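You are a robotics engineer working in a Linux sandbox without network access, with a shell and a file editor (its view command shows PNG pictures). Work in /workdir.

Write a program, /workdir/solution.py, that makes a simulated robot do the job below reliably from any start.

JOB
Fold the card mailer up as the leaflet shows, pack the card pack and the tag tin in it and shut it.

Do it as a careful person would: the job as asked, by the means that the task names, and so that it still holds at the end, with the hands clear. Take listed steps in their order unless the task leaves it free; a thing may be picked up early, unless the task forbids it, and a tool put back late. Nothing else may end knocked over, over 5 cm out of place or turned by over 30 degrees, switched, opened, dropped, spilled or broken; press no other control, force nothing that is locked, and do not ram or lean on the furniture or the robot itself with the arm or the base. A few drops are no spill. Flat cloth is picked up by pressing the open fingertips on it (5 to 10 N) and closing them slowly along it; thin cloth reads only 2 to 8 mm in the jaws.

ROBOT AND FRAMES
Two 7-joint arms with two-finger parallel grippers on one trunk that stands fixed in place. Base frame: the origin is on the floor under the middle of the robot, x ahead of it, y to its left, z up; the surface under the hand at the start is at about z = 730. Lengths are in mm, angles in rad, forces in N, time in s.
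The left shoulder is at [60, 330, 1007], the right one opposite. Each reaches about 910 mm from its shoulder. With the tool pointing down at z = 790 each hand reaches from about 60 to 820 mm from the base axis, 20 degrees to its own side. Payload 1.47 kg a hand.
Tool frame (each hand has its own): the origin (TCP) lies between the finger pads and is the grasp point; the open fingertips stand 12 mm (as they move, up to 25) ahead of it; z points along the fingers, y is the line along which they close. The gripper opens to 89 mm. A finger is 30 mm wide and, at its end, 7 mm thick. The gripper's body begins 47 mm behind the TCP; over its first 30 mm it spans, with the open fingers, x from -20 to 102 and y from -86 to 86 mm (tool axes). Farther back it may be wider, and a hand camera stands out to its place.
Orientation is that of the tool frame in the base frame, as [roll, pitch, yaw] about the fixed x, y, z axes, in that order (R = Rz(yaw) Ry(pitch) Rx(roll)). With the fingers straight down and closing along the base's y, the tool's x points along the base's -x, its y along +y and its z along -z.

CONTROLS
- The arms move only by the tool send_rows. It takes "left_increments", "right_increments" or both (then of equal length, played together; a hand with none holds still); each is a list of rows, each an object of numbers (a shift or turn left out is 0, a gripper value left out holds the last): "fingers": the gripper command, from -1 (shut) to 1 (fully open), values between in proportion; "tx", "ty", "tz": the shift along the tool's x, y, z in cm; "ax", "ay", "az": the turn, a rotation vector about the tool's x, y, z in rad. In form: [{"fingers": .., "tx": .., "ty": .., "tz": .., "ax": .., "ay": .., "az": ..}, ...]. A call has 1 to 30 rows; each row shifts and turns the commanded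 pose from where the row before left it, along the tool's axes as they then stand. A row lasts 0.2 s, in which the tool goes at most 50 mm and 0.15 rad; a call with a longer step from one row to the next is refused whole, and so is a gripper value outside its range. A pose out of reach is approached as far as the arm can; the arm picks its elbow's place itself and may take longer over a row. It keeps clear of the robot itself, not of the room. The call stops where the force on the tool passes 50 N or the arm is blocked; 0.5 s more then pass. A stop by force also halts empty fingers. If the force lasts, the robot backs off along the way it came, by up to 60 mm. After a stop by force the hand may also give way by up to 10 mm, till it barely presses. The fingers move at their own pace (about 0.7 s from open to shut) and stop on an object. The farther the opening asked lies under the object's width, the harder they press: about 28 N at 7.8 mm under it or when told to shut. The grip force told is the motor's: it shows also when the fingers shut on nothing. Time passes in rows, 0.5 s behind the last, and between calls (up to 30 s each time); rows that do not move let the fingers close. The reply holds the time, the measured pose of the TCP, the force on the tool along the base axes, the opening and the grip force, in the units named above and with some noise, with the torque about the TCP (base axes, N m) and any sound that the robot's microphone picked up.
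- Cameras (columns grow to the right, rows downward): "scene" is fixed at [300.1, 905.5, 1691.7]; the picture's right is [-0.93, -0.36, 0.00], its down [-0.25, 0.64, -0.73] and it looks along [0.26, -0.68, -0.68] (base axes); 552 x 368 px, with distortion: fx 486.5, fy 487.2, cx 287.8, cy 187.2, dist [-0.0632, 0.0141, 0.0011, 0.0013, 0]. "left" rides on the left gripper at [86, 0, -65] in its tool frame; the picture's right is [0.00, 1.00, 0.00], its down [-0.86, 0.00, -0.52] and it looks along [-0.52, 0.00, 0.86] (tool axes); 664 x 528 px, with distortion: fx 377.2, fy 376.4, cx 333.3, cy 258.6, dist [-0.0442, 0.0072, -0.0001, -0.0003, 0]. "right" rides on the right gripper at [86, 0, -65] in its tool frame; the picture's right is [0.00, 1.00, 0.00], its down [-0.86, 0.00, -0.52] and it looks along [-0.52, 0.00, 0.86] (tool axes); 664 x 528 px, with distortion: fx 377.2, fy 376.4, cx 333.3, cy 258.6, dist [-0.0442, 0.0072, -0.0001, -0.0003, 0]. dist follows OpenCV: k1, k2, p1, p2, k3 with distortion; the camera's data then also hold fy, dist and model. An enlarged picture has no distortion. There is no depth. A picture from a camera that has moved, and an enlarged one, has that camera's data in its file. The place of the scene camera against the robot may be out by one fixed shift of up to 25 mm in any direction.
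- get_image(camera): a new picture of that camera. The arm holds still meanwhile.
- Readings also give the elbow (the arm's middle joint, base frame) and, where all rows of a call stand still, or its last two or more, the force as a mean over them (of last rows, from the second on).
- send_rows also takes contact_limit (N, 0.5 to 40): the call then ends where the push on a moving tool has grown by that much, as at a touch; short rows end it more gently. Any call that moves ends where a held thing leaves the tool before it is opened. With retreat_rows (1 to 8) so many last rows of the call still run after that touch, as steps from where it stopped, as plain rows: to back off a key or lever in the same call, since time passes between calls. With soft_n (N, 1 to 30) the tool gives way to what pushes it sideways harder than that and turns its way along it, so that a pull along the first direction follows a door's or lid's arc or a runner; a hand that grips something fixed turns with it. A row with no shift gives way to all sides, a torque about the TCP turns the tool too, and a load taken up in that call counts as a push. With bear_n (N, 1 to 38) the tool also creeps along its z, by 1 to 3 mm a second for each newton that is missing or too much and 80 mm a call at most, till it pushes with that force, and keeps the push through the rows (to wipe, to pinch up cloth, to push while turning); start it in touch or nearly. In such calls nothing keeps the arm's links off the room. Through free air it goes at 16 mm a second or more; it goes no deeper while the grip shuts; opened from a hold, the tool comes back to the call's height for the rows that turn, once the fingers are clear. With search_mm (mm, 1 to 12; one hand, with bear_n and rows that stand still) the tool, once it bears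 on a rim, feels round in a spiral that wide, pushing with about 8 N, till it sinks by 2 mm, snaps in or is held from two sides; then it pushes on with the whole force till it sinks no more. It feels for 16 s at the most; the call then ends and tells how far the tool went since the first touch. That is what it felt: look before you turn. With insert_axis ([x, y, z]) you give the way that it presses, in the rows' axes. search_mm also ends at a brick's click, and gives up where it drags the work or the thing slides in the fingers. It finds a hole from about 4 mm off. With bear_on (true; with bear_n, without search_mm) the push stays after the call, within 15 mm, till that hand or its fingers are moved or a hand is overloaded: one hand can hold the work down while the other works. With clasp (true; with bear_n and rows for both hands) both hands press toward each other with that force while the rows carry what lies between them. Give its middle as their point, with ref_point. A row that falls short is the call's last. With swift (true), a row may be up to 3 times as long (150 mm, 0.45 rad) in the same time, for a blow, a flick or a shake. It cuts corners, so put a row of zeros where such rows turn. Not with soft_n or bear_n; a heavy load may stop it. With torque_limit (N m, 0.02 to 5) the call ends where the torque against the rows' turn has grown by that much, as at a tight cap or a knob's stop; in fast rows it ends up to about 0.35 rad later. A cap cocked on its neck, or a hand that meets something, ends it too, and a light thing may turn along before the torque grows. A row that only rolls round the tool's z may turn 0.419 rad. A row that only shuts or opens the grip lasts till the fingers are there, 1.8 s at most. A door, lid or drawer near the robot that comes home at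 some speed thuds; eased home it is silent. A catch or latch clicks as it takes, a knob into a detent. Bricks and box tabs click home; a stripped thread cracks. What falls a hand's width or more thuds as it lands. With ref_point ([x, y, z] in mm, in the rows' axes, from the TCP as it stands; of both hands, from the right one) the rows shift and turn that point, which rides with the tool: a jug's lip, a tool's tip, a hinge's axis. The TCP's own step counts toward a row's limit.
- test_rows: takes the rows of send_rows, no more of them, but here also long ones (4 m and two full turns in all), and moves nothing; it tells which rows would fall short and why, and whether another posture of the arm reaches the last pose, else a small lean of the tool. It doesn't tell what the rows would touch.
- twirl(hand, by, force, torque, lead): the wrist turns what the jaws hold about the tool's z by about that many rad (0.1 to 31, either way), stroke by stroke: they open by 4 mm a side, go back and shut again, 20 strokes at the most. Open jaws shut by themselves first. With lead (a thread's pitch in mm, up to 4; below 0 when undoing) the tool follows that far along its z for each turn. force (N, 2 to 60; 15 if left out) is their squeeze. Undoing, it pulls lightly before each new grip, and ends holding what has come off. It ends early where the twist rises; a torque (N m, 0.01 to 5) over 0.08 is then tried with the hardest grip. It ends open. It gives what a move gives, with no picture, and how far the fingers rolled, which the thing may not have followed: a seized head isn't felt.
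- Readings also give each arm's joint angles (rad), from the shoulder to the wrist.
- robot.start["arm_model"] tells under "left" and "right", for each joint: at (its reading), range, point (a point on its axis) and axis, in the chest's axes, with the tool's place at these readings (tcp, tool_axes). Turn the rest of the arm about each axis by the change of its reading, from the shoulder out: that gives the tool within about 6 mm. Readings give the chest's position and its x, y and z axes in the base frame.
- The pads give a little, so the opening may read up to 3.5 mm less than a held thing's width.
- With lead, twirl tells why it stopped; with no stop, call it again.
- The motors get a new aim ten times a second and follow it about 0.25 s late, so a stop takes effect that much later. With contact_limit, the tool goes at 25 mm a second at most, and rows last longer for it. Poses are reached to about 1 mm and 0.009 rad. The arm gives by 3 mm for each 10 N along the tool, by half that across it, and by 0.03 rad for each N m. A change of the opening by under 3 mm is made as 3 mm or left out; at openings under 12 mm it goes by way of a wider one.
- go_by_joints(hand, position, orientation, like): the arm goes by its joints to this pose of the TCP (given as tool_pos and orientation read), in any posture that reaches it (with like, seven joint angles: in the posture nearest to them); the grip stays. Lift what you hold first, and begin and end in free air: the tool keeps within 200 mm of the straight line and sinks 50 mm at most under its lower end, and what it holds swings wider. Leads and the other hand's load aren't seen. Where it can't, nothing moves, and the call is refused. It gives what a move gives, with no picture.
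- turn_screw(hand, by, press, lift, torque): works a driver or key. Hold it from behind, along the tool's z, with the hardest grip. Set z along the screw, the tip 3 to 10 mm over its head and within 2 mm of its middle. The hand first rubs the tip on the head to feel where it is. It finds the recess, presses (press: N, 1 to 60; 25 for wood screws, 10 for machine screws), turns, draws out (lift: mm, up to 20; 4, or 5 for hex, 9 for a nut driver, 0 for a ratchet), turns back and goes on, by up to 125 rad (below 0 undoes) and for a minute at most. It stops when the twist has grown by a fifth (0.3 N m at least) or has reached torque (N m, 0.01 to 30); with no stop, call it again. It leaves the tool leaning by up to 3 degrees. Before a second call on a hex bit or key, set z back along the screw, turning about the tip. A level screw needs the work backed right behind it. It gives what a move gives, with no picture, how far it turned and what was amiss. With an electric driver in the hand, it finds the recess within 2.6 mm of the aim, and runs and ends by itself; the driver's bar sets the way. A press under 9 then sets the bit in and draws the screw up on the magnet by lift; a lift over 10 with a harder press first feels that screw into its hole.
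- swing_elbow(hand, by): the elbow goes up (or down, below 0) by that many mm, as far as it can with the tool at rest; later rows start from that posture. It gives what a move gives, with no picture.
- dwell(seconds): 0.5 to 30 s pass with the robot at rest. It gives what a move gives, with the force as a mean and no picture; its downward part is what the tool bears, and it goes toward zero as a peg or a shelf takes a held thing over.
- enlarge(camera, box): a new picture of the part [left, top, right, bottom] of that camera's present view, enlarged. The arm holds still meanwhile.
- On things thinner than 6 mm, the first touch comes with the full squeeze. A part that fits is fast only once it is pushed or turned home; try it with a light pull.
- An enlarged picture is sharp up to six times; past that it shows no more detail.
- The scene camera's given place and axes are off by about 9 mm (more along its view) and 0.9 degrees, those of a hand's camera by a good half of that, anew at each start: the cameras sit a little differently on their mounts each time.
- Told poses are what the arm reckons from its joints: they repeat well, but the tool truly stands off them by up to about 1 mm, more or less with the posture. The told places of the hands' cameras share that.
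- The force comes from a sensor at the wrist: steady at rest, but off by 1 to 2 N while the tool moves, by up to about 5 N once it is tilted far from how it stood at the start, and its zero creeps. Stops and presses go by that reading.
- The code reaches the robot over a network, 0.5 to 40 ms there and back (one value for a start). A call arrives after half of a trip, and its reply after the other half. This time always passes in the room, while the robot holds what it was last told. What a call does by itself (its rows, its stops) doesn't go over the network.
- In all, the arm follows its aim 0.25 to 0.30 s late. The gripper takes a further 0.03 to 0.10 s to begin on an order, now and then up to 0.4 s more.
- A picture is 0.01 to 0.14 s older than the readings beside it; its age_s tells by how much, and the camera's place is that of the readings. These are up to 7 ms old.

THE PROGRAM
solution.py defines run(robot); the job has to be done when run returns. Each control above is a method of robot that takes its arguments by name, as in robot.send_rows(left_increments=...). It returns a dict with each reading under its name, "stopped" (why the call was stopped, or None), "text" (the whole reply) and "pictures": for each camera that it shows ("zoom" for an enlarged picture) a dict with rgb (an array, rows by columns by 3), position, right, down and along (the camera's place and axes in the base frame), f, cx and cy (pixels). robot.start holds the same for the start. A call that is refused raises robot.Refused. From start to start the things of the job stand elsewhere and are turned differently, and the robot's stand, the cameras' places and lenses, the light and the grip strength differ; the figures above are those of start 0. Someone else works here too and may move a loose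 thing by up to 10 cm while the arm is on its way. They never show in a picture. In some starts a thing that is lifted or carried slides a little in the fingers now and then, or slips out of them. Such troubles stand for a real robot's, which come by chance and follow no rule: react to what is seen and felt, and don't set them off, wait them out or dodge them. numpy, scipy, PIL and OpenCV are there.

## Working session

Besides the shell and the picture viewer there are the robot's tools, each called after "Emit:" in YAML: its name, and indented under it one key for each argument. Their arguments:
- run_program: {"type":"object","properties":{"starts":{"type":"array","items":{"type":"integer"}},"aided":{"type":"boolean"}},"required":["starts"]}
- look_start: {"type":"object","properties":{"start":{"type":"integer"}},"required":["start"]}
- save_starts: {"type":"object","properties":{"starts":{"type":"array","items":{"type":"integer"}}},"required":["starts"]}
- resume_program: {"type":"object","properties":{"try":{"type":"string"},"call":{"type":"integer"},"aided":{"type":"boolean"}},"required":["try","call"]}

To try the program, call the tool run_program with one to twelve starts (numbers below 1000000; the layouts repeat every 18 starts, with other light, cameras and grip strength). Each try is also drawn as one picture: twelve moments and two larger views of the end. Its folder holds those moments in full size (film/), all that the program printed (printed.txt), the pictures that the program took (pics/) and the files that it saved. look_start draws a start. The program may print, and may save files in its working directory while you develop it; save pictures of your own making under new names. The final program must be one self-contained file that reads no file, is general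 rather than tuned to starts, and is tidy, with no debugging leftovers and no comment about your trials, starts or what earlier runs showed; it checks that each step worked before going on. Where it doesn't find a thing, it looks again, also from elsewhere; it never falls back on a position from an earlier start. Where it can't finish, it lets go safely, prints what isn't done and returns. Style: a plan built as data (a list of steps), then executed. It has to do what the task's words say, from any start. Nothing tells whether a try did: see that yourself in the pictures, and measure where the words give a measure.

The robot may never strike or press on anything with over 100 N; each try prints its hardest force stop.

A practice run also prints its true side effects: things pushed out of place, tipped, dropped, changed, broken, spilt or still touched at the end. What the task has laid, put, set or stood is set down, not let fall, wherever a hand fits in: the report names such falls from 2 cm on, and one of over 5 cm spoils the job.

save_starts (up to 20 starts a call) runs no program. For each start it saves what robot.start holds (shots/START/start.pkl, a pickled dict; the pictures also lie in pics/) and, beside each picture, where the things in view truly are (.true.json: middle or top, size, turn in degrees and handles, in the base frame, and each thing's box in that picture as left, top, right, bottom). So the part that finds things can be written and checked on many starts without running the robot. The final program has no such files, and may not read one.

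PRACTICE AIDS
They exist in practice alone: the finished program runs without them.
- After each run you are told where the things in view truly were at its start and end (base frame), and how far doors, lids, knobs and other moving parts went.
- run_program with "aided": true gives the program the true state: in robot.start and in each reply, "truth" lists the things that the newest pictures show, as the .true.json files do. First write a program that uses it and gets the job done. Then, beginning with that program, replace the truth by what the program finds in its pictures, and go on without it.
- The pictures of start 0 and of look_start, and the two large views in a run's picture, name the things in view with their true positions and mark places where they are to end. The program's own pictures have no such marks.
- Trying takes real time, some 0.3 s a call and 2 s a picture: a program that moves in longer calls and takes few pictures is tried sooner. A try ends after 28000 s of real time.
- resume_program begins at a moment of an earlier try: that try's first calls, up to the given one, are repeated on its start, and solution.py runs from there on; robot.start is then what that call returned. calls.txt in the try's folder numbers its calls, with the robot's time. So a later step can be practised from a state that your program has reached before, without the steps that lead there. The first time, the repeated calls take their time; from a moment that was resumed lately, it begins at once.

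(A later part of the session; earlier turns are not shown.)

```bash
cd /workdir; cat dev/eyes.py
```

```text
def mailer_panels():
    """The blank: name -> (parent, point on its crease, way out from it, cut edge as a chain of corners)."""
    panels = {"base": (None, (0, 0), (0, 1), [(-103.2, -61.5), (103.2, -61.5), (103.2, 61.5), (-103.2, 61.5)]),
              "front": ("base", (0, -61.5), (0, -1), [(-100, -61.5), (-100, -124.5), (100, -124.5), (100, -61.5)]),
              "back": ("base", (0, 61.5), (0, 1), [(100, 61.5), (100, 124.6), (-100, 124.6), (-100, 61.5)]),
              "lid": ("back", (0, 124.6), (0, 1), [(92.5, 124.6), (92.5, 244.5), (-92.5, 244.5), (-92.5, 124.6)]),
              "tuck": ("lid", (0, 244.5), (0, 1), [(87.5, 244.5), (87.5, 283), (83, 295), (70, 301),
                                                   (-70, 301), (-83, 295), (-87.5, 283), (-87.5, 244.5)])}
    ear = [(100, 64.5), (157, 66), (157, 106.5), (132.5, 120.8), (100, 123)]
    wing = [(92.5, 126), (106, 130), (122, 143.5), (135.5, 160), (146, 178), (146, 219), (92.5, 237)]
    for side, s in SIDE.items():
        def mirrored(corners, t=1):
            return [(s * x, t * y) for x, y in corners][::s * t]
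        for name, parent, crease, corners in (
                ("front ear", "front", 100, mirrored(ear, -1)), ("back ear", "back", 100, mirrored(ear)),
                ("wing", "lid", 92.5, mirrored(wing)),
                ("outer", "base", 103.2, mirrored([(103.2, -63), (166.2, -63), (166.2, 63), (103.2, 63)])),
                ("top", side + " outer", 166.2, mirrored([(166.2, -60), (172.6, -60), (172.6, 60), (166.2, 60)])),
                ("inner", side + " top", 172.6, mirrored([(172.6, -59), (234.7, -56), (234.7, 56), (172.6, 59)]))):
            panels[f"{side} {name}"] = (parent, (s * crease, 0), (s, 0), corners)
    return panels


PANELS = mailer_panels()
NAMES = list(PANELS)
SWING = {"front": (0, 100, 2), "back": (0, 100, 1), "lid": (-10, 96, 1.5), "tuck": (-10, 110, 3), "ear": (-40, 120, 3),
         "wing": (-10, 120, 3), "outer": (0, 92, 2), "top": (0, 100, 10), "inner": (0, 105, 3)}


def edge_points(spacing=7.0):
    """Points round every panel: its number, place, outward direction and whether the edge is cut or a crease."""
    outlines = {n: np.float32(PANELS[n][3]) for n in NAMES}
    found = []
    for k, (name, corners) in enumerate(outlines.items()):
        for a, b in zip(corners, np.roll(corners, -1, axis=0)):
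            length = np.linalg.norm(b - a)
            out = vec(b[1] - a[1], a[0] - b[0]) / length
            count = int(length / spacing)
            for t in (np.arange(count) + 0.5) / max(count, 1):
                p = a + t * (b - a)
                joined = [n for n, o in outlines.items() if cv2.pointPolygonTest(o, tuple(map(float, p + 0.6 * out)), False) > 0]
                notch, tab = p[1] < -120 and abs(p[0]) < 14, abs(p[0]) > 234 and 20 < abs(p[1]) < 45
                if joined in ([], [PANELS[name][0]]) and not (notch or tab):
                    found.append((k, (*p, 0), (*out, 0), not joined))
    return [np.array(column) for column in zip(*found)]


EDGE_PANEL, EDGE_POINT, EDGE_OUT, EDGE_CUT = edge_points()


def fold(box, folds):
    """Rotation and shift of every panel in the base frame, for fold angles by panel name."""
    placed = {None: (box.axes, box.origin + Z * CARD / 2)}
    for name, (parent, crease, out, _) in PANELS.items():
        (rot, shift), crease = placed[parent], vec(*crease, 0)
        c, s = cos(folds.get(name, 0.0)), sin(folds.get(name, 0.0))
        out = vec(*out, 0)
        bend = np.eye(3) + np.outer(out * (c - 1) + Z * s, out) + np.outer(Z * (c - 1) - out * s, Z)
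        placed[name] = (rot @ bend, shift + rot @ (crease - bend @ crease))
    return np.array([placed[n][0] for n in NAMES]), np.array([placed[n][1] for n in NAMES])


def card_along(eye, points, rots, shifts, own=-1):
    """Where the rays from eye through points first meet card, as a share of the way to each point."""
    first = np.full(len(points), np.inf)
    for k, (name, rot, shift) in enumerate(zip(NAMES, rots, shifts)):
        start, rays = (eye - shift) @ rot, (points - eye) @ rot
        share = -start[2] / np.where(np.abs(rays[:, 2]) < 1e-9, 1e-9, rays[:, 2])
        hit = start[:2] + share[:, None] * rays[:, :2]
        corners = np.array(PANELS[name][3], float)
        sides, to = np.roll(corners, -1, axis=0) - corners, hit[:, None] - corners
        inside = (sides[:, 0] * to[..., 1] - sides[:, 1] * to[..., 0] > 0).all(axis=1)
        first = np.where(inside & (share > 0) & (own != k), np.minimum(first, share), first)
    return first


class View:
    """A picture from a hand's camera. A mount error is a shift (mm) and a turn (degrees) in the camera's axes."""

    def __init__(self, hand, picture, mount=np.zeros(6)):
        self.hand, self.picture, self.rgb = hand, picture, picture["rgb"].astype(np.float32)
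        self.told = np.column_stack([picture["right"], picture["down"], picture["along"]])
        self.remount(mount)
        grey = self.rgb[..., 1:].mean(axis=2)
        dark = (grey < 0.3 * np.percentile(grey, 85)).astype(np.uint8)
        hidden = cv2.dilate(cv2.morphologyEx(dark, cv2.MORPH_OPEN, np.ones((9, 9))), np.ones((9, 9)))
        self.shade = np.where(hidden, np.nan, np.log(cv2.GaussianBlur(grey, (0, 0), 0.7) + 8))
        self.smooth = cv2.GaussianBlur(self.shade, (0, 0), 0.9)

    def remount(self, mount):
        self.eye = self.picture["position"] + self.told @ mount[:3]
        self.axes = self.told @ Rotation.from_rotvec(np.radians(mount[3:])).as_matrix()

    def project(self, points):
        seen, c = (points - self.eye) @ self.axes, self.picture
        x, y = np.moveaxis(np.clip(seen[..., :2] / np.maximum(seen[..., 2:], 1.0), -1.5, 1.5), -1, 0)
        k1, k2, p1, p2, k3 = c.get("dist", (0,) * 5)
        r = x * x + y * y
        grow = 1 + r * (k1 + r * (k2 + r * k3))
        return np.stack([c["cx"] + c["f"] * (x * grow + 2 * p1 * x * y + p2 * (r + 2 * x * x)),
                         c["cy"] + c.get("fy", c["f"]) * (y * grow + p1 * (r + 2 * y * y) + 2 * p2 * x * y)], axis=-1)

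    def sample(self, pixels, image=None):
        """Values of the picture at these pixels; NaN outside it and on the fingers."""
        image = self.shade if image is None else image
        flat = pixels.reshape(len(pixels), -1, 2).astype(np.float32)
        values = cv2.remap(image, flat, None, cv2.INTER_LINEAR, borderValue=(np.nan,) * 3)
        return values.reshape(pixels.shape[:-1] + image.shape[2:])

    def plan(self, xs, ys, z, image=None):
        """The picture as seen on a level plane: rows along xs, columns along ys."""
        return self.sample(self.project(np.stack(np.broadcast_arrays(xs[:, None], ys, z), axis=-1)), image)


class Outline:
    """The edges of the mailer that a view should show, and where it does show them."""

    def __init__(self, view, box, folds, table_edge):
        rots, shifts = fold(box, folds)
        rot = rots[EDGE_PANEL]
        point = np.einsum("nij,nj->ni", rot, EDGE_POINT) + shifts[EDGE_PANEL]
        out, face, ray = np.einsum("nij,nj->ni", rot, EDGE_OUT), rot[:, :, 2], point - view.eye
        away = np.cross(np.cross(face, out), ray)
        away *= (np.sign((away * out).sum(axis=1)) / np.linalg.norm(away, axis=1))[:, None]
        rim = np.sign((away * face).sum(axis=1))[:, None] * CARD / 2
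        point = point + rim * face
        beyond = point + 3 * away
        ground = view.eye + (beyond - view.eye) * ((TABLE_Z - view.eye[2]) / (beyond[:, 2] - view.eye[2]))[:, None]
        rays = np.vstack([point + mm * away for mm in (3, 0.3, 0, -3)])
        met = card_along(view.eye, rays, rots, shifts, np.tile(EDGE_PANEL, 4)).reshape(4, -1)
        behind, before = met[:2].min(axis=0), met[2:].min(axis=0)
        keep = np.isinf(behind) & (ground[:, 0] > table_edge + 4) & (before > 0.97)
        inner = np.isfinite(behind) & (behind > 1.03) & (before > 0.97) & EDGE_CUT
        self.view, self.panel, self.local = view, EDGE_PANEL[keep], (EDGE_POINT + rim * Z)[keep]
        self.point, self.away = point[keep], away[keep]
        self.inner = (point - rim * face)[inner] + np.arange(-4, 4.1, 1.0)[:, None, None] * away[inner]

    def support(self):
        """How well the picture bears out these edges: card against the table, and cut edges against card."""
        view, score = self.view, 0.0
        if len(self.point):
            outside, inside = view.sample(view.project(np.stack([self.point + 3 * self.away, self.point - 3 * self.away])))
            score += np.nansum(np.clip(outside - inside, -0.05, 0.16) - 0.08)
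        if self.inner.size:
            across = view.sample(view.project(self.inner), view.smooth)
            score += np.nansum(np.clip(np.abs(across[1:] - across[:-1]).sum(axis=0), 0, 0.5) - 0.25) * 0.32
        return score

    def contrast(self, boxes, box, gap):
        """How much lighter the picture is outside the outline than inside, with the mailer at each of boxes."""
        pair = box.local(np.stack([self.point + gap * self.away, self.point - gap * self.away]))[:, ::2]
        turns, origins = np.array([b.axes for b in boxes]), np.array([b.origin for b in boxes])
        shade = self.view.sample(self.view.project(pair[None] @ turns.transpose(0, 2, 1)[:, None] + origins[:, None, None]))
        return np.nansum(np.clip(shade[:, 0] - shade[:, 1], -0.15, 0.15), axis=1)

    def match(self, reach):
        """Looks across each edge point, up to reach mm either way, for the step from card to table."""
        view = self.view
        middle = view.project(self.point)
        across = view.project(self.point + self.away) - middle
        scale = np.linalg.norm(across, axis=1)
        across /= scale[:, None]
        limit = np.clip(reach * scale, 2, 30)
        steps = np.arange(-32, 32.1, 0.5)
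        line = middle[:, None] + steps[:, None] * across[:, None]
        profile = np.mean([view.sample(line + k * across[:, None, ::-1] * (1, -1)) for k in (-2, -1, 0, 1, 2)], axis=0)
        rise = np.nan_to_num(profile[:, 4:] - profile[:, :-4])
        steps = steps[2:-2]
        best = np.argmax(np.minimum(rise, 0.08 + 0.5 * rise) * np.clip(1 - 0.4 * (steps / limit[:, None]) ** 2, 0, 1)
                         * (np.abs(steps) <= limit[:, None]), axis=1)
        near = np.clip(best[:, None] + np.arange(-3, 4), 0, len(steps) - 1)
        weight = np.maximum(np.take_along_axis(rise, near, axis=1), 1e-3) ** 3
        self.shown = np.isfinite(profile[:, 58:71]).all(axis=1)
        self.found = self.shown & (weight.max(axis=1) > 0.05 ** 3)
        self.target = middle + across * ((weight * steps[near]).sum(axis=1) / weight.sum(axis=1))[:, None]
        self.across, self.scale = across, scale

    def misses(self, rots, shifts):
        """By how many mm the model's edges lie off those in the picture."""
        points = np.einsum("nij,nj->ni", rots[self.panel], self.local) + shifts[self.panel]
        return ((self.view.project(points) - self.target) * self.across).sum(axis=1) / self.scale


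def best_place(views, box, folds, table_edge, reach, spin, step):
    """Tries places and turns round box; returns the one whose outline stands out best."""
    outlines = [o for o in (Outline(v, box, folds, table_edge) for v in views) if len(o.point)]
    shifts = sweep(-reach, reach, step)
    best = (-np.inf, box)
    for yaw in box.yaw + sweep(-spin, spin, step / 2.5):
        axes = turn(Z, yaw)
        boxes = [SimpleNamespace(origin=box.origin + (dx, dy, 0), axes=axes) for dx in shifts for dy in shifts]
        score = sum((o.contrast(boxes, box, 0.8 * step) for o in outlines), np.zeros(len(boxes)))
        if score.max() > best[0]:
            best = (score.max(), Frame(*boxes[score.argmax()].origin[:2], wrap(yaw)))
    return best[1]


def best_fold(views, box, folds, table_edge, name, angles):
    """The angle of one crease that the views bear out best."""
    score = [sum(Outline(v, box, {**folds, name: a}, table_edge).support() for v in views) for a in angles]
    return angles[np.argmax(np.convolve(np.pad(score, 1, "edge"), (1, 2, 1), "valid"))]


def fit_mailer(views, box, folds, loose, table_edge, mounts=None, reaches=(8, 5, 3, 2)):
    """Fits the mailer's place and its loose folds to the views; given mounts, those of the cameras too.

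    Returns the place, the folds, and for each point of the outline its panel and whether it is seen there."""
    hands = HANDS if mounts else ()
    first = guess = np.concatenate([[*box.origin[:2], box.yaw], [folds[n] for n in loose], np.zeros(6 * len(hands))])
    spread = np.concatenate([[30, 30, 30], [5] * len(loose), [5, 5, 5, 0.6, 0.6, 0.6] * len(hands)])

    def state(values):
        for hand, mount in zip(hands, values[3 + len(loose):].reshape(-1, 6)):
            mounts[hand] = mount
        for view in views if mounts else ():
            view.remount(mounts[view.hand])
        return Frame(*values[:3]), {**folds, **dict(zip(loose, values[3:]))}

    def misses(values):
        panels = fold(*state(values))
        off = np.concatenate([[]] + [o.misses(*panels)[o.found] for o in outlines]) / (reach / 3)
        return np.concatenate([np.sign(off) * np.sqrt(np.log1p(off ** 2)) * reach / 3, (values - first) / spread])

    for reach in reaches:
        outlines = [o for o in (Outline(v, *state(guess), table_edge) for v in views) if len(o.point)]
        for outline in outlines:
            outline.match(reach)
        guess = least_squares(misses, guess, xtol=1e-4, ftol=1e-4).x
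    box, folds = state(guess)
    seen = [(NAMES[k], hit) for o in outlines
            for k, hit in zip(o.panel[o.shown], (o.found & (np.abs(o.misses(*fold(box, folds))) < 1.5))[o.shown])]
    return box, folds, seen


def share(seen, panels=NAMES, least=60):
    """The share of these panels' outline that was seen where it should be."""
    hits = [hit for name, hit in seen if name in panels]
    return sum(hits) / max(len(hits), least)


def find_table_edge(views):
    """Where the table's front edge lies along x: the step from the dark floor up to the light top."""
    xs, ys = np.arange(170.0, 520, 0.5), np.arange(-300.0, 400, 5)
    shade = np.hstack([v.plan(xs, ys, TABLE_Z) for v in views])
    rise = np.nan_to_num(np.clip(shade[6:] - shade[:-6], 0, 0.8)).sum(axis=1)
    top = rise.argmax()
    near = slice(max(top - 8, 0), top + 9)
    return np.average(xs[3:-3][near], weights=rise[near] ** 2)


def locate(views, box, folds, loose, changed, table_edge):
    """Finds the mailer near box, else farther off; the changed folds may stand anyhow, the loose ones near as given."""
    for reach, spin, step in ((16, 5, 4), (130, 35, 10)):
        place, angles = best_place(views, box, folds, table_edge, reach, spin, step), dict(folds)
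        place = best_place(views, place, folds, table_edge, step, step / 2.5, 3)
        for name in changed:
            angles[name] = best_fold(views, place, angles, table_edge, name, sweep(*SWING[name.split()[-1]]))
        place, angles, seen = fit_mailer(views, place, angles, loose, table_edge)
        if share(seen) > 0.6:
            break
    return place, angles, seen


def rectangle(length, width):
    corners = vec((1, 1), (-1, 1), (-1, -1), (1, -1), (1, 1)) * (length / 2, width / 2)
    return np.vstack([np.linspace(a, b, int(np.linalg.norm(b - a) / 5), endpoint=False) for a, b in zip(corners, corners[1:])])


def circle(diameter):
    angles = np.arange(0, 360, 10)
    return np.column_stack([cos(angles), sin(angles)]) * diameter / 2


# A thing to pack: the colour channel of its leaf and how far that lies off its middle, the directions it may be
# gripped from, how far ahead of the fingers its middle is held, its spot in the tray and the hand's turn there.
Thing = namedtuple("Thing", "name width outline colour leaf_at headings ahead spot swing")
PACK = Thing("card pack", 54, lambda grow: rectangle(96 + 2 * grow, 54 + 2 * grow), 0, 25, (0, 180), 10, (-27, 4), 180)
TIN = Thing("tag tin", 52, lambda grow: circle(52 + 2 * grow), 1, 4, range(0, 360, 15), 0, (41, -4), 140)
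THING_HEIGHT = 18.0


def find_thing(views, thing, top, near=(570, 0), reach=(340, 640)):
    """Finds the pack or the tin, its top at this height: a leaf inside a plain border inside a rim. A Frame or None."""
    xs, ys = (np.arange(-r, r, 1.0) + c for c, r in zip(near, reach))
    angles = np.arange(0, 360, 2)
    turns = np.array([turn(Z, a)[:2, :2] for a in angles])
    nudges = vec(*[(a, b) for a in range(-4, 5, 2) for b in range(-4, 5, 2)])
    border, rim, margin = ((thing.outline(grow) - (thing.leaf_at, 0)) @ turns.transpose(0, 2, 1) for grow in (-6, -1, 12))
    best = (0.42, None)
    for view in views:
        colours = np.log(view.rgb + 8) - np.log(np.median(view.rgb[np.isfinite(view.shade)], axis=0) + 8)
        tint = colours[..., thing.colour] - np.delete(colours, thing.colour, axis=2).max(axis=2)
        tint = np.nan_to_num(view.plan(xs, ys, top, np.float32(np.maximum(tint, 0) + 0 * view.shade)))
        leaf = cv2.GaussianBlur(tint, (0, 0), 6) - cv2.GaussianBlur(tint, (0, 0), 16)
        edges = np.nan_to_num(np.hypot(*np.gradient(view.plan(xs, ys, top))))
        edges = cv2.GaussianBlur(np.minimum(edges / 0.04, 1), (0, 0), 1.2)
        for peak in np.argwhere((leaf > 0.06) & (leaf == cv2.dilate(leaf, np.ones((41, 41))))):
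            def along(image, points):
                at = np.float32(peak + nudges[:, None, None] + points)[..., ::-1].reshape(-1, points.shape[1], 2)
                return cv2.remap(image, at, None, cv2.INTER_LINEAR).mean(axis=1)
            score = along(edges, rim) - 0.5 * along(edges, margin) - 0.6 * along(tint, border) / leaf[tuple(peak)]
            k, a = divmod(score.argmax(), len(angles))
            if score.max() > best[0]:
                best = (score.max(), Frame(*(peak + nudges[k] - thing.leaf_at * turns[a][:, 0] + (xs[0], ys[0])), angles[a]))
    return best[1]
```

```bash
cd /workdir; sed -n 1,330p dev/job.py
```

```text
HALF_X, HALF_Y, WALL, LID = 103.2, 61.5, 63.0, 120.0
LOCKED = {"outer": 90.0, "top": 82.0, "inner": 98.0}     # folds of a side whose tabs are home


def panel(out, deg):
    """Direction and inner normal of a panel that lay along out and is folded up by deg."""
    return out * cos(deg) + Z * sin(deg), Z * cos(deg) - out * sin(deg)


def lid_panel(deg):
    """Direction and outer normal of a panel that leans forward from upright by deg."""
    return Z * cos(deg) - Y * sin(deg), Z * sin(deg) + Y * cos(deg)


def roller(s, out, ahead):
    """Directions of the fingers and the camera of a hand that leans out over side s and points ahead."""
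    down = -s * X * sin(out) - Z * cos(out)
    return down * cos(ahead) + Y * sin(ahead), Y * cos(ahead) - down * sin(ahead)


class Job:
    """What is known of the mailer and the things, and the moves that fold and pack it.

    Every action begins and ends with the hands in free air. s is 1 on the right side and -1 on the left."""

    def __init__(self, robot):
        self.arms = Arms(robot)
        self.mounts = {h: np.zeros(6) for h in HANDS}
        self.box = self.edge = self.carrier = None
        self.folds = dict.fromkeys(NAMES[1:], 0.0)
        self.places = {}

    def by(self, pose, x=0.0, y=0.0, z=0.0):
        return shifted(pose, self.box.axes @ vec(x, y, z))

    def locked_sides(self):
        return [side for side in HANDS if self.folds[side + " outer"] > 80]

    # Looking

    def picture(self, hand):
        return View(hand, self.arms.call("get_image", camera=hand)["pictures"][hand], self.mounts[hand])

    def over_blank(self, hand):
        """A pose from which the hand's camera looks back over the flat blank."""
        x, y = self.box.origin[:2]
        return vec(x + 10, np.clip(y, -40, 80) - SIDE[hand] * 150, 1060), tool_axes(0.25 * X - Z, X), 0.0

    def before_mailer(self, hand, back=120, apart=150, height=315):
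        """A pose from which the hand's camera looks ahead at the mailer."""
        x, y = self.box.origin[:2]
        position = vec(max(x - back, 300), np.clip(y, -10, 60) - SIDE[hand] * apart, TABLE_Z + height)
        return position, tool_axes(-Z, -X), 0.0

    def survey(self):
        """Finds the blank and the table's edge, and learns how the cameras sit on the hands."""
        arms = self.arms
        for x, apart, z in ((330, 170, 1100), (400, 210, 1160), (300, 140, 1180)):
            for hand in sorted(HANDS, key=lambda h: abs(arms.aim[h][0][1])):
                arms.jump(hand, (vec(x, -SIDE[hand] * apart, z), tool_axes(-Z, -X), OPEN))
            views = [self.picture(h) for h in HANDS]
            self.box = best_place(views, Frame(500, 30, 0), {}, -np.inf, 220, 180, 16)
            for hand in HANDS:
                arms.jump(hand, self.over_blank(hand))
            views += [self.picture(h) for h in HANDS]
            box = best_place(views, self.box, {}, -np.inf, 24, 10, 6)
            self.box, _, seen = fit_mailer(views, box, {}, [], find_table_edge(views), self.mounts, (22, 14, 8, 5, 3, 2))
            if share(seen) > 0.7:
                self.edge = find_table_edge(views)
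                self.note_things(views)
                return
        raise Unfinished("the flat blank cannot be found")

    def note_things(self, views):
        for thing in (PACK, TIN):
            place = find_thing(views, thing, TABLE_Z + THING_HEIGHT + 1)
            if place:
                self.places[thing] = place

    def see(self, changed=()):
        """Finds the mailer and its folds from where the hands are. The changed folds may stand anyhow."""
        loose = [n for n in NAMES if n.split()[-1] in ("front", "back", "lid", "tuck", "wing", "ear")]
        if self.locked_sides():
            loose = ["lid", "tuck", "left wing", "right wing"] if self.folds["lid"] < 80 else []
        views = [self.picture(h) for h in HANDS]
        box, folds, seen = locate(views, self.box, self.folds, loose, changed, self.edge)
        if share(seen) < 0.55:
            return False
        self.box, self.folds = box, folds
        self.mind_mailer()
        self.note_things(views)
        return True

    def mind_mailer(self, changed=()):
        """Tells the arms where the card stands. A changed fold may stand anywhere up to square."""
        rests = [self.folds] + [{**self.folds, name: deg} for name in changed for deg in (45, 90)]
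        points = [np.einsum("nij,nj->ni", rots[EDGE_PANEL], EDGE_POINT) + shifts[EDGE_PANEL]
                  for rots, shifts in (fold(self.box, folds) for folds in rests)]
        self.arms.obstacles = np.vstack(points)[::2]

    def look(self, changed=()):
        self.mind_mailer(changed)
        for viewpoint in ((120, 150, 315), (60, 200, 350), (150, 130, 400)):
            for hand in HANDS:
                self.arms.retire(hand, self.before_mailer(hand, *viewpoint))
            if self.see(changed):
                return
        raise Unfinished("the mailer cannot be made out")

    # Sliding the blank to the table's edge, where a finger gets under it

    def free_lane(self, left, right):
        """The y for the mailer, near the robot's middle, that leaves this much room to the things on either side."""
        ys = [place.origin[1] for place in self.places.values()]
        low = max([y + right for y in ys if y < self.box.origin[1]], default=-np.inf)
        high = min([y - left for y in ys if y > self.box.origin[1]], default=np.inf)
        return np.clip(np.clip(25, low, high) if low < high else (low + high) / 2, -30, 120)

    def edge_place(self):
        return Frame(self.edge + 80, self.free_lane(240, 305), -90)

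    def at_edge(self):
        off = np.abs(self.box.origin - self.edge_place().origin)
        return off[0] < 5 and off[1] < 15 and abs(wrap(self.box.yaw + 90)) < 2

    def drag(self, goal):
        """One stroke: both hands bear on the blank and slide it toward the goal. They slip by about a third."""
        arms, now, follows = self.arms, self.box, 0.7
        shift, spin = (goal.origin - now.origin) / follows, wrap(goal.yaw - now.yaw) / follows
        part = min(1.0, 150 / (np.linalg.norm(shift) + 2.6 * abs(spin) + 1))
        way = [Frame(*(now.origin + t * shift)[:2], now.yaw + t * spin) for t in np.linspace(0, part, 7)]
        pairs = [((-135, 0), (135, 0)), ((-95, -40), (30, 170)), ((95, -40), (-30, 170)), ((0, -50), (0, 200))]
        if self.folds["back"] > 8:
            pairs = [((-215, -20), (215, -20))]
        pair = max(([vec(*p, CARD) for p in pair] for pair in pairs), key=lambda p: abs(way[3].axes[1] @ unit(p[1] - p[0])))
        spots = dict(zip(HANDS, sorted(pair, key=lambda p: -way[3].world(p)[1])))
        poses = {h: [(f.world(spots[h]) + Z * (tip_ahead(0) - 2), tool_axes(-Z, X), 0.0) for f in way] for h in HANDS}
        arms.both({h: [shifted(poses[h][0], z * Z) for z in (220, 10)] for h in HANDS})
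        arms.both({h: poses[h][:1] for h in HANDS}, step=4)
        arms.move({h: poses[h][:1] + poses[h] for h in HANDS}, step=14, bear_n=8)
        for hand in HANDS:
            arms.resync(hand)
        self.box = Frame(*(now.origin + follows * part * shift)[:2], now.yaw + follows * part * spin)
        arms.both({h: [shifted(arms.aim[h], 220 * Z), self.over_blank(h)] for h in HANDS})

    def bring_to_edge(self):
        for _ in range(14):
            if self.at_edge():
                return
            for hand in HANDS:
                if self.arms.aim[hand][1][0, 0] < 0:
                    self.arms.jump(hand, self.over_blank(hand))
            self.drag(self.edge_place())
            if not self.see():
                self.look()
        raise Stopped("the blank does not come to the table's edge")

    # The front and back walls

    def fingertip(self, x, y, lean=0.0):
        """The left hand's shut fingers on the flat card, leaning toward the robot by lean."""
        return self.box.push_pose((x, y, CARD), Y * sin(lean) - Z * cos(lean), X, -Z)

    def under_wing(self, deg):
        """The right hand's lower pad under the tip of the right wing, the lid raised by deg."""
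        along, normal = panel(Y, deg)
        dip, pitch = np.interp(deg, (10, 70), (38, 8)), np.interp(deg, (15, 80), (0, 25))
        fingers = (-X * cos(pitch) - along * sin(pitch)) * cos(dip) - normal * sin(dip)
        opening = np.interp(deg, (10, 50), (OPEN, 26))
        point = vec(146, HALF_Y, 0) + 137 * along
        return self.box.pad_pose(point, fingers, X * sin(pitch) - along * cos(pitch), opening, -normal, 26)

    def lift_back(self):
        """Tips the blank over the table's edge, gets a finger under the lid and swings the back wall up by it."""
        self.bring_to_edge()
        arms, by = self.arms, self.by
        tip, hold, under = self.fingertip(-30, -114), self.fingertip(0, -40, 35), self.under_wing(10)
        arms.jump("left", by(tip, z=60))
        arms.jump("right", by(under, x=45, z=70))
        arms.both({"left": [by(tip, z=8)], "right": [by(under, x=45)]})
        arms.go("left", by(tip, z=-7), step=4)
        arms.go("right", under, step=20)
        arms.go("left", by(tip, z=4), step=4)
        arms.go("left", by(tip, z=25), by(hold, z=25))
        arms.press("left", hold, 32)
        arms.go("right", *[self.under_wing(a) for a in [*sweep(10, 132, 8), *sweep(132, 60, 8)]])
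        arms.go("right", by(self.under_wing(60), x=70), by(self.under_wing(60), 80, -80, 60))
        arms.go("left", by(hold, z=120))

    def on_front(self, deg, x):
        """The right hand's outer pad behind the front wall, which is raised by deg; and the point touched."""
        along, normal = panel(-Y, deg)
        tilt = np.interp(deg, (0, 20, 50, 75, 110, 160), (27, 42, 44, 40, 22, 15))
        fingers = Y * sin(tilt) - Z * cos(tilt)
        face = vec(x, -HALF_Y, CARD / 2) - normal * CARD / 2
        if deg + tilt < 90:
            tip = face + WALL * along + 17 * fingers
        else:
            tip = face + np.interp(deg, (70, 130), (50, 61)) * along
        return self.box.pad_pose(tip, fingers, -X, np.interp(deg, (0, 25), (60, 26)), -Y - Z), tip

    def lift_front(self):
        """Swings the overhanging front wall up, then slides the blank by that wall to where both arms work well."""
        if abs(self.box.origin[0] - self.edge - 80) > 12 or abs(wrap(self.box.yaw + 90)) > 6:
            self.bring_to_edge()
        arms, by, along = self.arms, self.by, panel(-Y, 48)[0]
        hold, start = self.fingertip(-10, 16, -6), self.on_front(0, 35)[0]

        def pinch(opening):
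            return self.box.pose(vec(35, -HALF_Y, CARD / 2) + 40 * along, -along, -X, opening)

        arms.jump("left", by(hold, 0, -30, 110))
        arms.press("left", hold, 32)
        arms.jump("right", by(start, 50, -25, 60))
        arms.go("right", by(start, 0, -20, 35), by(start, 0, -8, 0))
        arms.go("right", *[self.on_front(a, 35)[0] for a in [*sweep(0, 75, 5), *sweep(75, 50, 10)]])
        arms.go("right", pinch(14), pinch(0), pinch(0))
        arms.go("left", by(hold, z=20), by(hold, -120, -20, 140))
        self.box = Frame(max(420, self.edge + 70), self.free_lane(300, 275), -90)
        arms.go("right", pinch(0), step=20)
        arms.go("right", pinch(30), backed(pinch(30), 50), by(backed(pinch(30), 50), z=80))

    def hold_side(self, hand):
        """Pins the blank by the flat inner wall on this hand's side."""
        s = SIDE[hand]
        hold = self.box.pose((s * 203, 0, CARD), -s * X * sin(40) - Z * cos(40), -s * X, 86, (-12, 0, -0.7))
        self.arms.jump(hand, self.by(hold, z=90))
        self.arms.press(hand, hold, 37)

    def rise(self, hand, mm=120):
        self.arms.go(hand, shifted(self.arms.aim[hand], mm * Z))

    def press_over(self, t, point):
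        """Presses the back (t = 1) or front wall, touched at point, far over, so that it springs back to upright."""
        arms, start = self.arms, self.arms.aim["right"]
        touch = start[1].T @ (self.box.world(point) - start[0])
        for _ in range(16):
            position, axes, _ = arms.measured("right")
            _, y, z = self.box.local(position + axes @ touch)
            left = z - CARD - (HALF_Y - t * y) * np.tan(np.radians(20))
            _, sideways, down = arms.force("right") @ self.box.axes
            if left < 0.7 or down > 42:
                break
            give = np.clip(0.8 * (t * sideways - 0.3 * down) - 2.5, -3, 3)
            if arms.move({"right": [self.by(arms.aim["right"], y=t * give, z=-min(7, left + 1.5))]}, step=4):
                break
        arms.go("right", start, step=12)

    def behind_wing(self, y, z):
        """The right hand's shut fingers, nearly level, ready to push the right wing forward."""
        return self.box.pose((122, y, z), -X * cos(20) - Z * sin(20), Z)

    def on_back(self, deg):
        """The right hand's shut fingers behind the back wall, which is raised by deg; and the point touched."""
        along, normal = panel(Y, deg)
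        off = np.interp(deg, (55, 90, 130), (17, 36, 50))
        pitch = np.interp(deg, (55, 90, 120), (30, 48, 70))
        fingers = (-X * cos(pitch) - along * sin(pitch)) * cos(off) + normal * sin(off)
        foot = vec(np.interp(deg, (55, 120), (84, 76)), HALF_Y, CARD / 2)
        point = foot + np.interp(deg, (55, 110), (56, 67)) * along - normal * CARD / 2
        return self.box.push_pose(point, fingers, along * cos(pitch) - X * sin(pitch), normal), point

    def crease_back(self):
        """Pushes the lid upright by its wing, slides down to the back wall and presses that far over."""
        arms, by = self.arms, self.by
        start = self.behind_wing(HALF_Y + 28 + 105 / np.tan(np.radians(self.folds["back"])), 105)
        upright, last = self.on_back(88)[0], self.on_back(80)[0]
        self.hold_side("left")
        arms.jump("right", by(start, 90, -40, 50))
        arms.go("right", by(start, 60), start, self.behind_wing(80, 110), by(upright, 30, 2, 40))
        arms.go("right", *[self.on_back(a)[0] for a in sweep(88, 134, 8)])
        self.press_over(1, self.on_back(134)[1])
        arms.go("right", *[self.on_back(a)[0] for a in sweep(134, 80, 8)], by(last, 100, 0, 30), by(last, 130, -160, 80))
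        self.rise("left")

    def crease_front(self):
        arms, by = self.arms, self.by
        start, last = self.on_front(28, -35)[0], self.on_front(72, -35)[0]
        self.hold_side("left")
        arms.jump("right", by(start, 40, -30, 80))
        arms.go("right", by(start, 0, -24, 20), by(start, 0, -14, 0), *[self.on_front(a, -35)[0] for a in sweep(28, 134, 8)])
        self.press_over(-1, self.on_front(134, -35)[1])
        arms.go("right", *[self.on_front(a, -35)[0] for a in sweep(134, 72, 8)], by(last, 0, -20, 60), by(last, 80, -20, 100))
        self.rise("left")

    # The ears and the sides

    def on_ear(self, s, t, deg, further=0.0):
        """Shut fingers behind an ear of the back (t = 1) or front wall that is folded in by deg."""
        along = s * X * cos(deg) - t * Y * sin(deg)
        normal = -s * X * sin(deg) - t * Y * cos(deg)
        marks = (-55, 0, 45, 90, 130, 170)
        if t > 0:
            lean = np.interp(deg, marks, (48, 45, 34, 20, 28, 37))
            way = np.interp(deg, marks, (0, 10, 45, 75, 90, 90))
            camera = s * X * sin(way) + Y * cos(way)
        else:
            lean = np.interp(deg, marks, (12, 12, 12, 10, 10, 11))
            way = 90 - np.clip(deg, 0, 180)
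            camera = Y * cos(np.clip(deg, 0, 90)) - s * X * sin(np.clip(deg, 0, 90))
        fingers = -(s * X * cos(way) - Y * sin(way)) * sin(lean) - Z * cos(lean)
        hinge = vec(100 * s, HALF_Y * t, np.interp(deg, (45, 90), (13, 26 if t > 0 else 15)))
        point = hinge + np.interp(deg, (90, 170), (44, 38)) * along + normal * (further - CARD / 2)
        return self.box.push_pose(point, fingers, camera, normal, centred=True)

    def fold_ear(self, hand, wall):
        """Sweeps an ear round against its wall, from where it springs back to square."""
        arms, by, s, t = self.arms, self.by, SIDE[hand], 1 if wall == "back" else -1
        start, last = self.on_ear(s, t, -55), self.on_ear(s, t, 70)
        self.hold_side(OTHER[hand])
        if t > 0:
            arms.jump(hand, by(start, s * 110, -60, 80))
            arms.go(hand, by(start, s * 70, 20, 40), by(start, s * 5, 15, 0))
        else:
            arms.jump(hand, by(start, s * 15, -15, 85))
            arms.go(hand, by(start, 0, -8, 0))
        arms.go(hand, *[self.on_ear(s, t, a) for a in sweep(-55, 172, 14)], self.on_ear(s, t, 172, 5))
        arms.go(hand, *[self.on_ear(s, t, a) for a in sweep(172, 70, 17)], by(last, s * 35, -t * 5, 75), by(last, s * 65, -45, 110))
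        self.rise(OTHER[hand])

    def hold_front(self, hand):
        """Pinches the front wall and holds it upright."""
        arms, s = self.arms, SIDE[hand]

        def pinch(deg, opening):
            along = panel(-Y, deg)[0]
            return self.box.pose(vec(s * 48, -HALF_Y, 0) + 36 * along, -s * X * sin(32) - along * cos(32), -s * X, opening)
```

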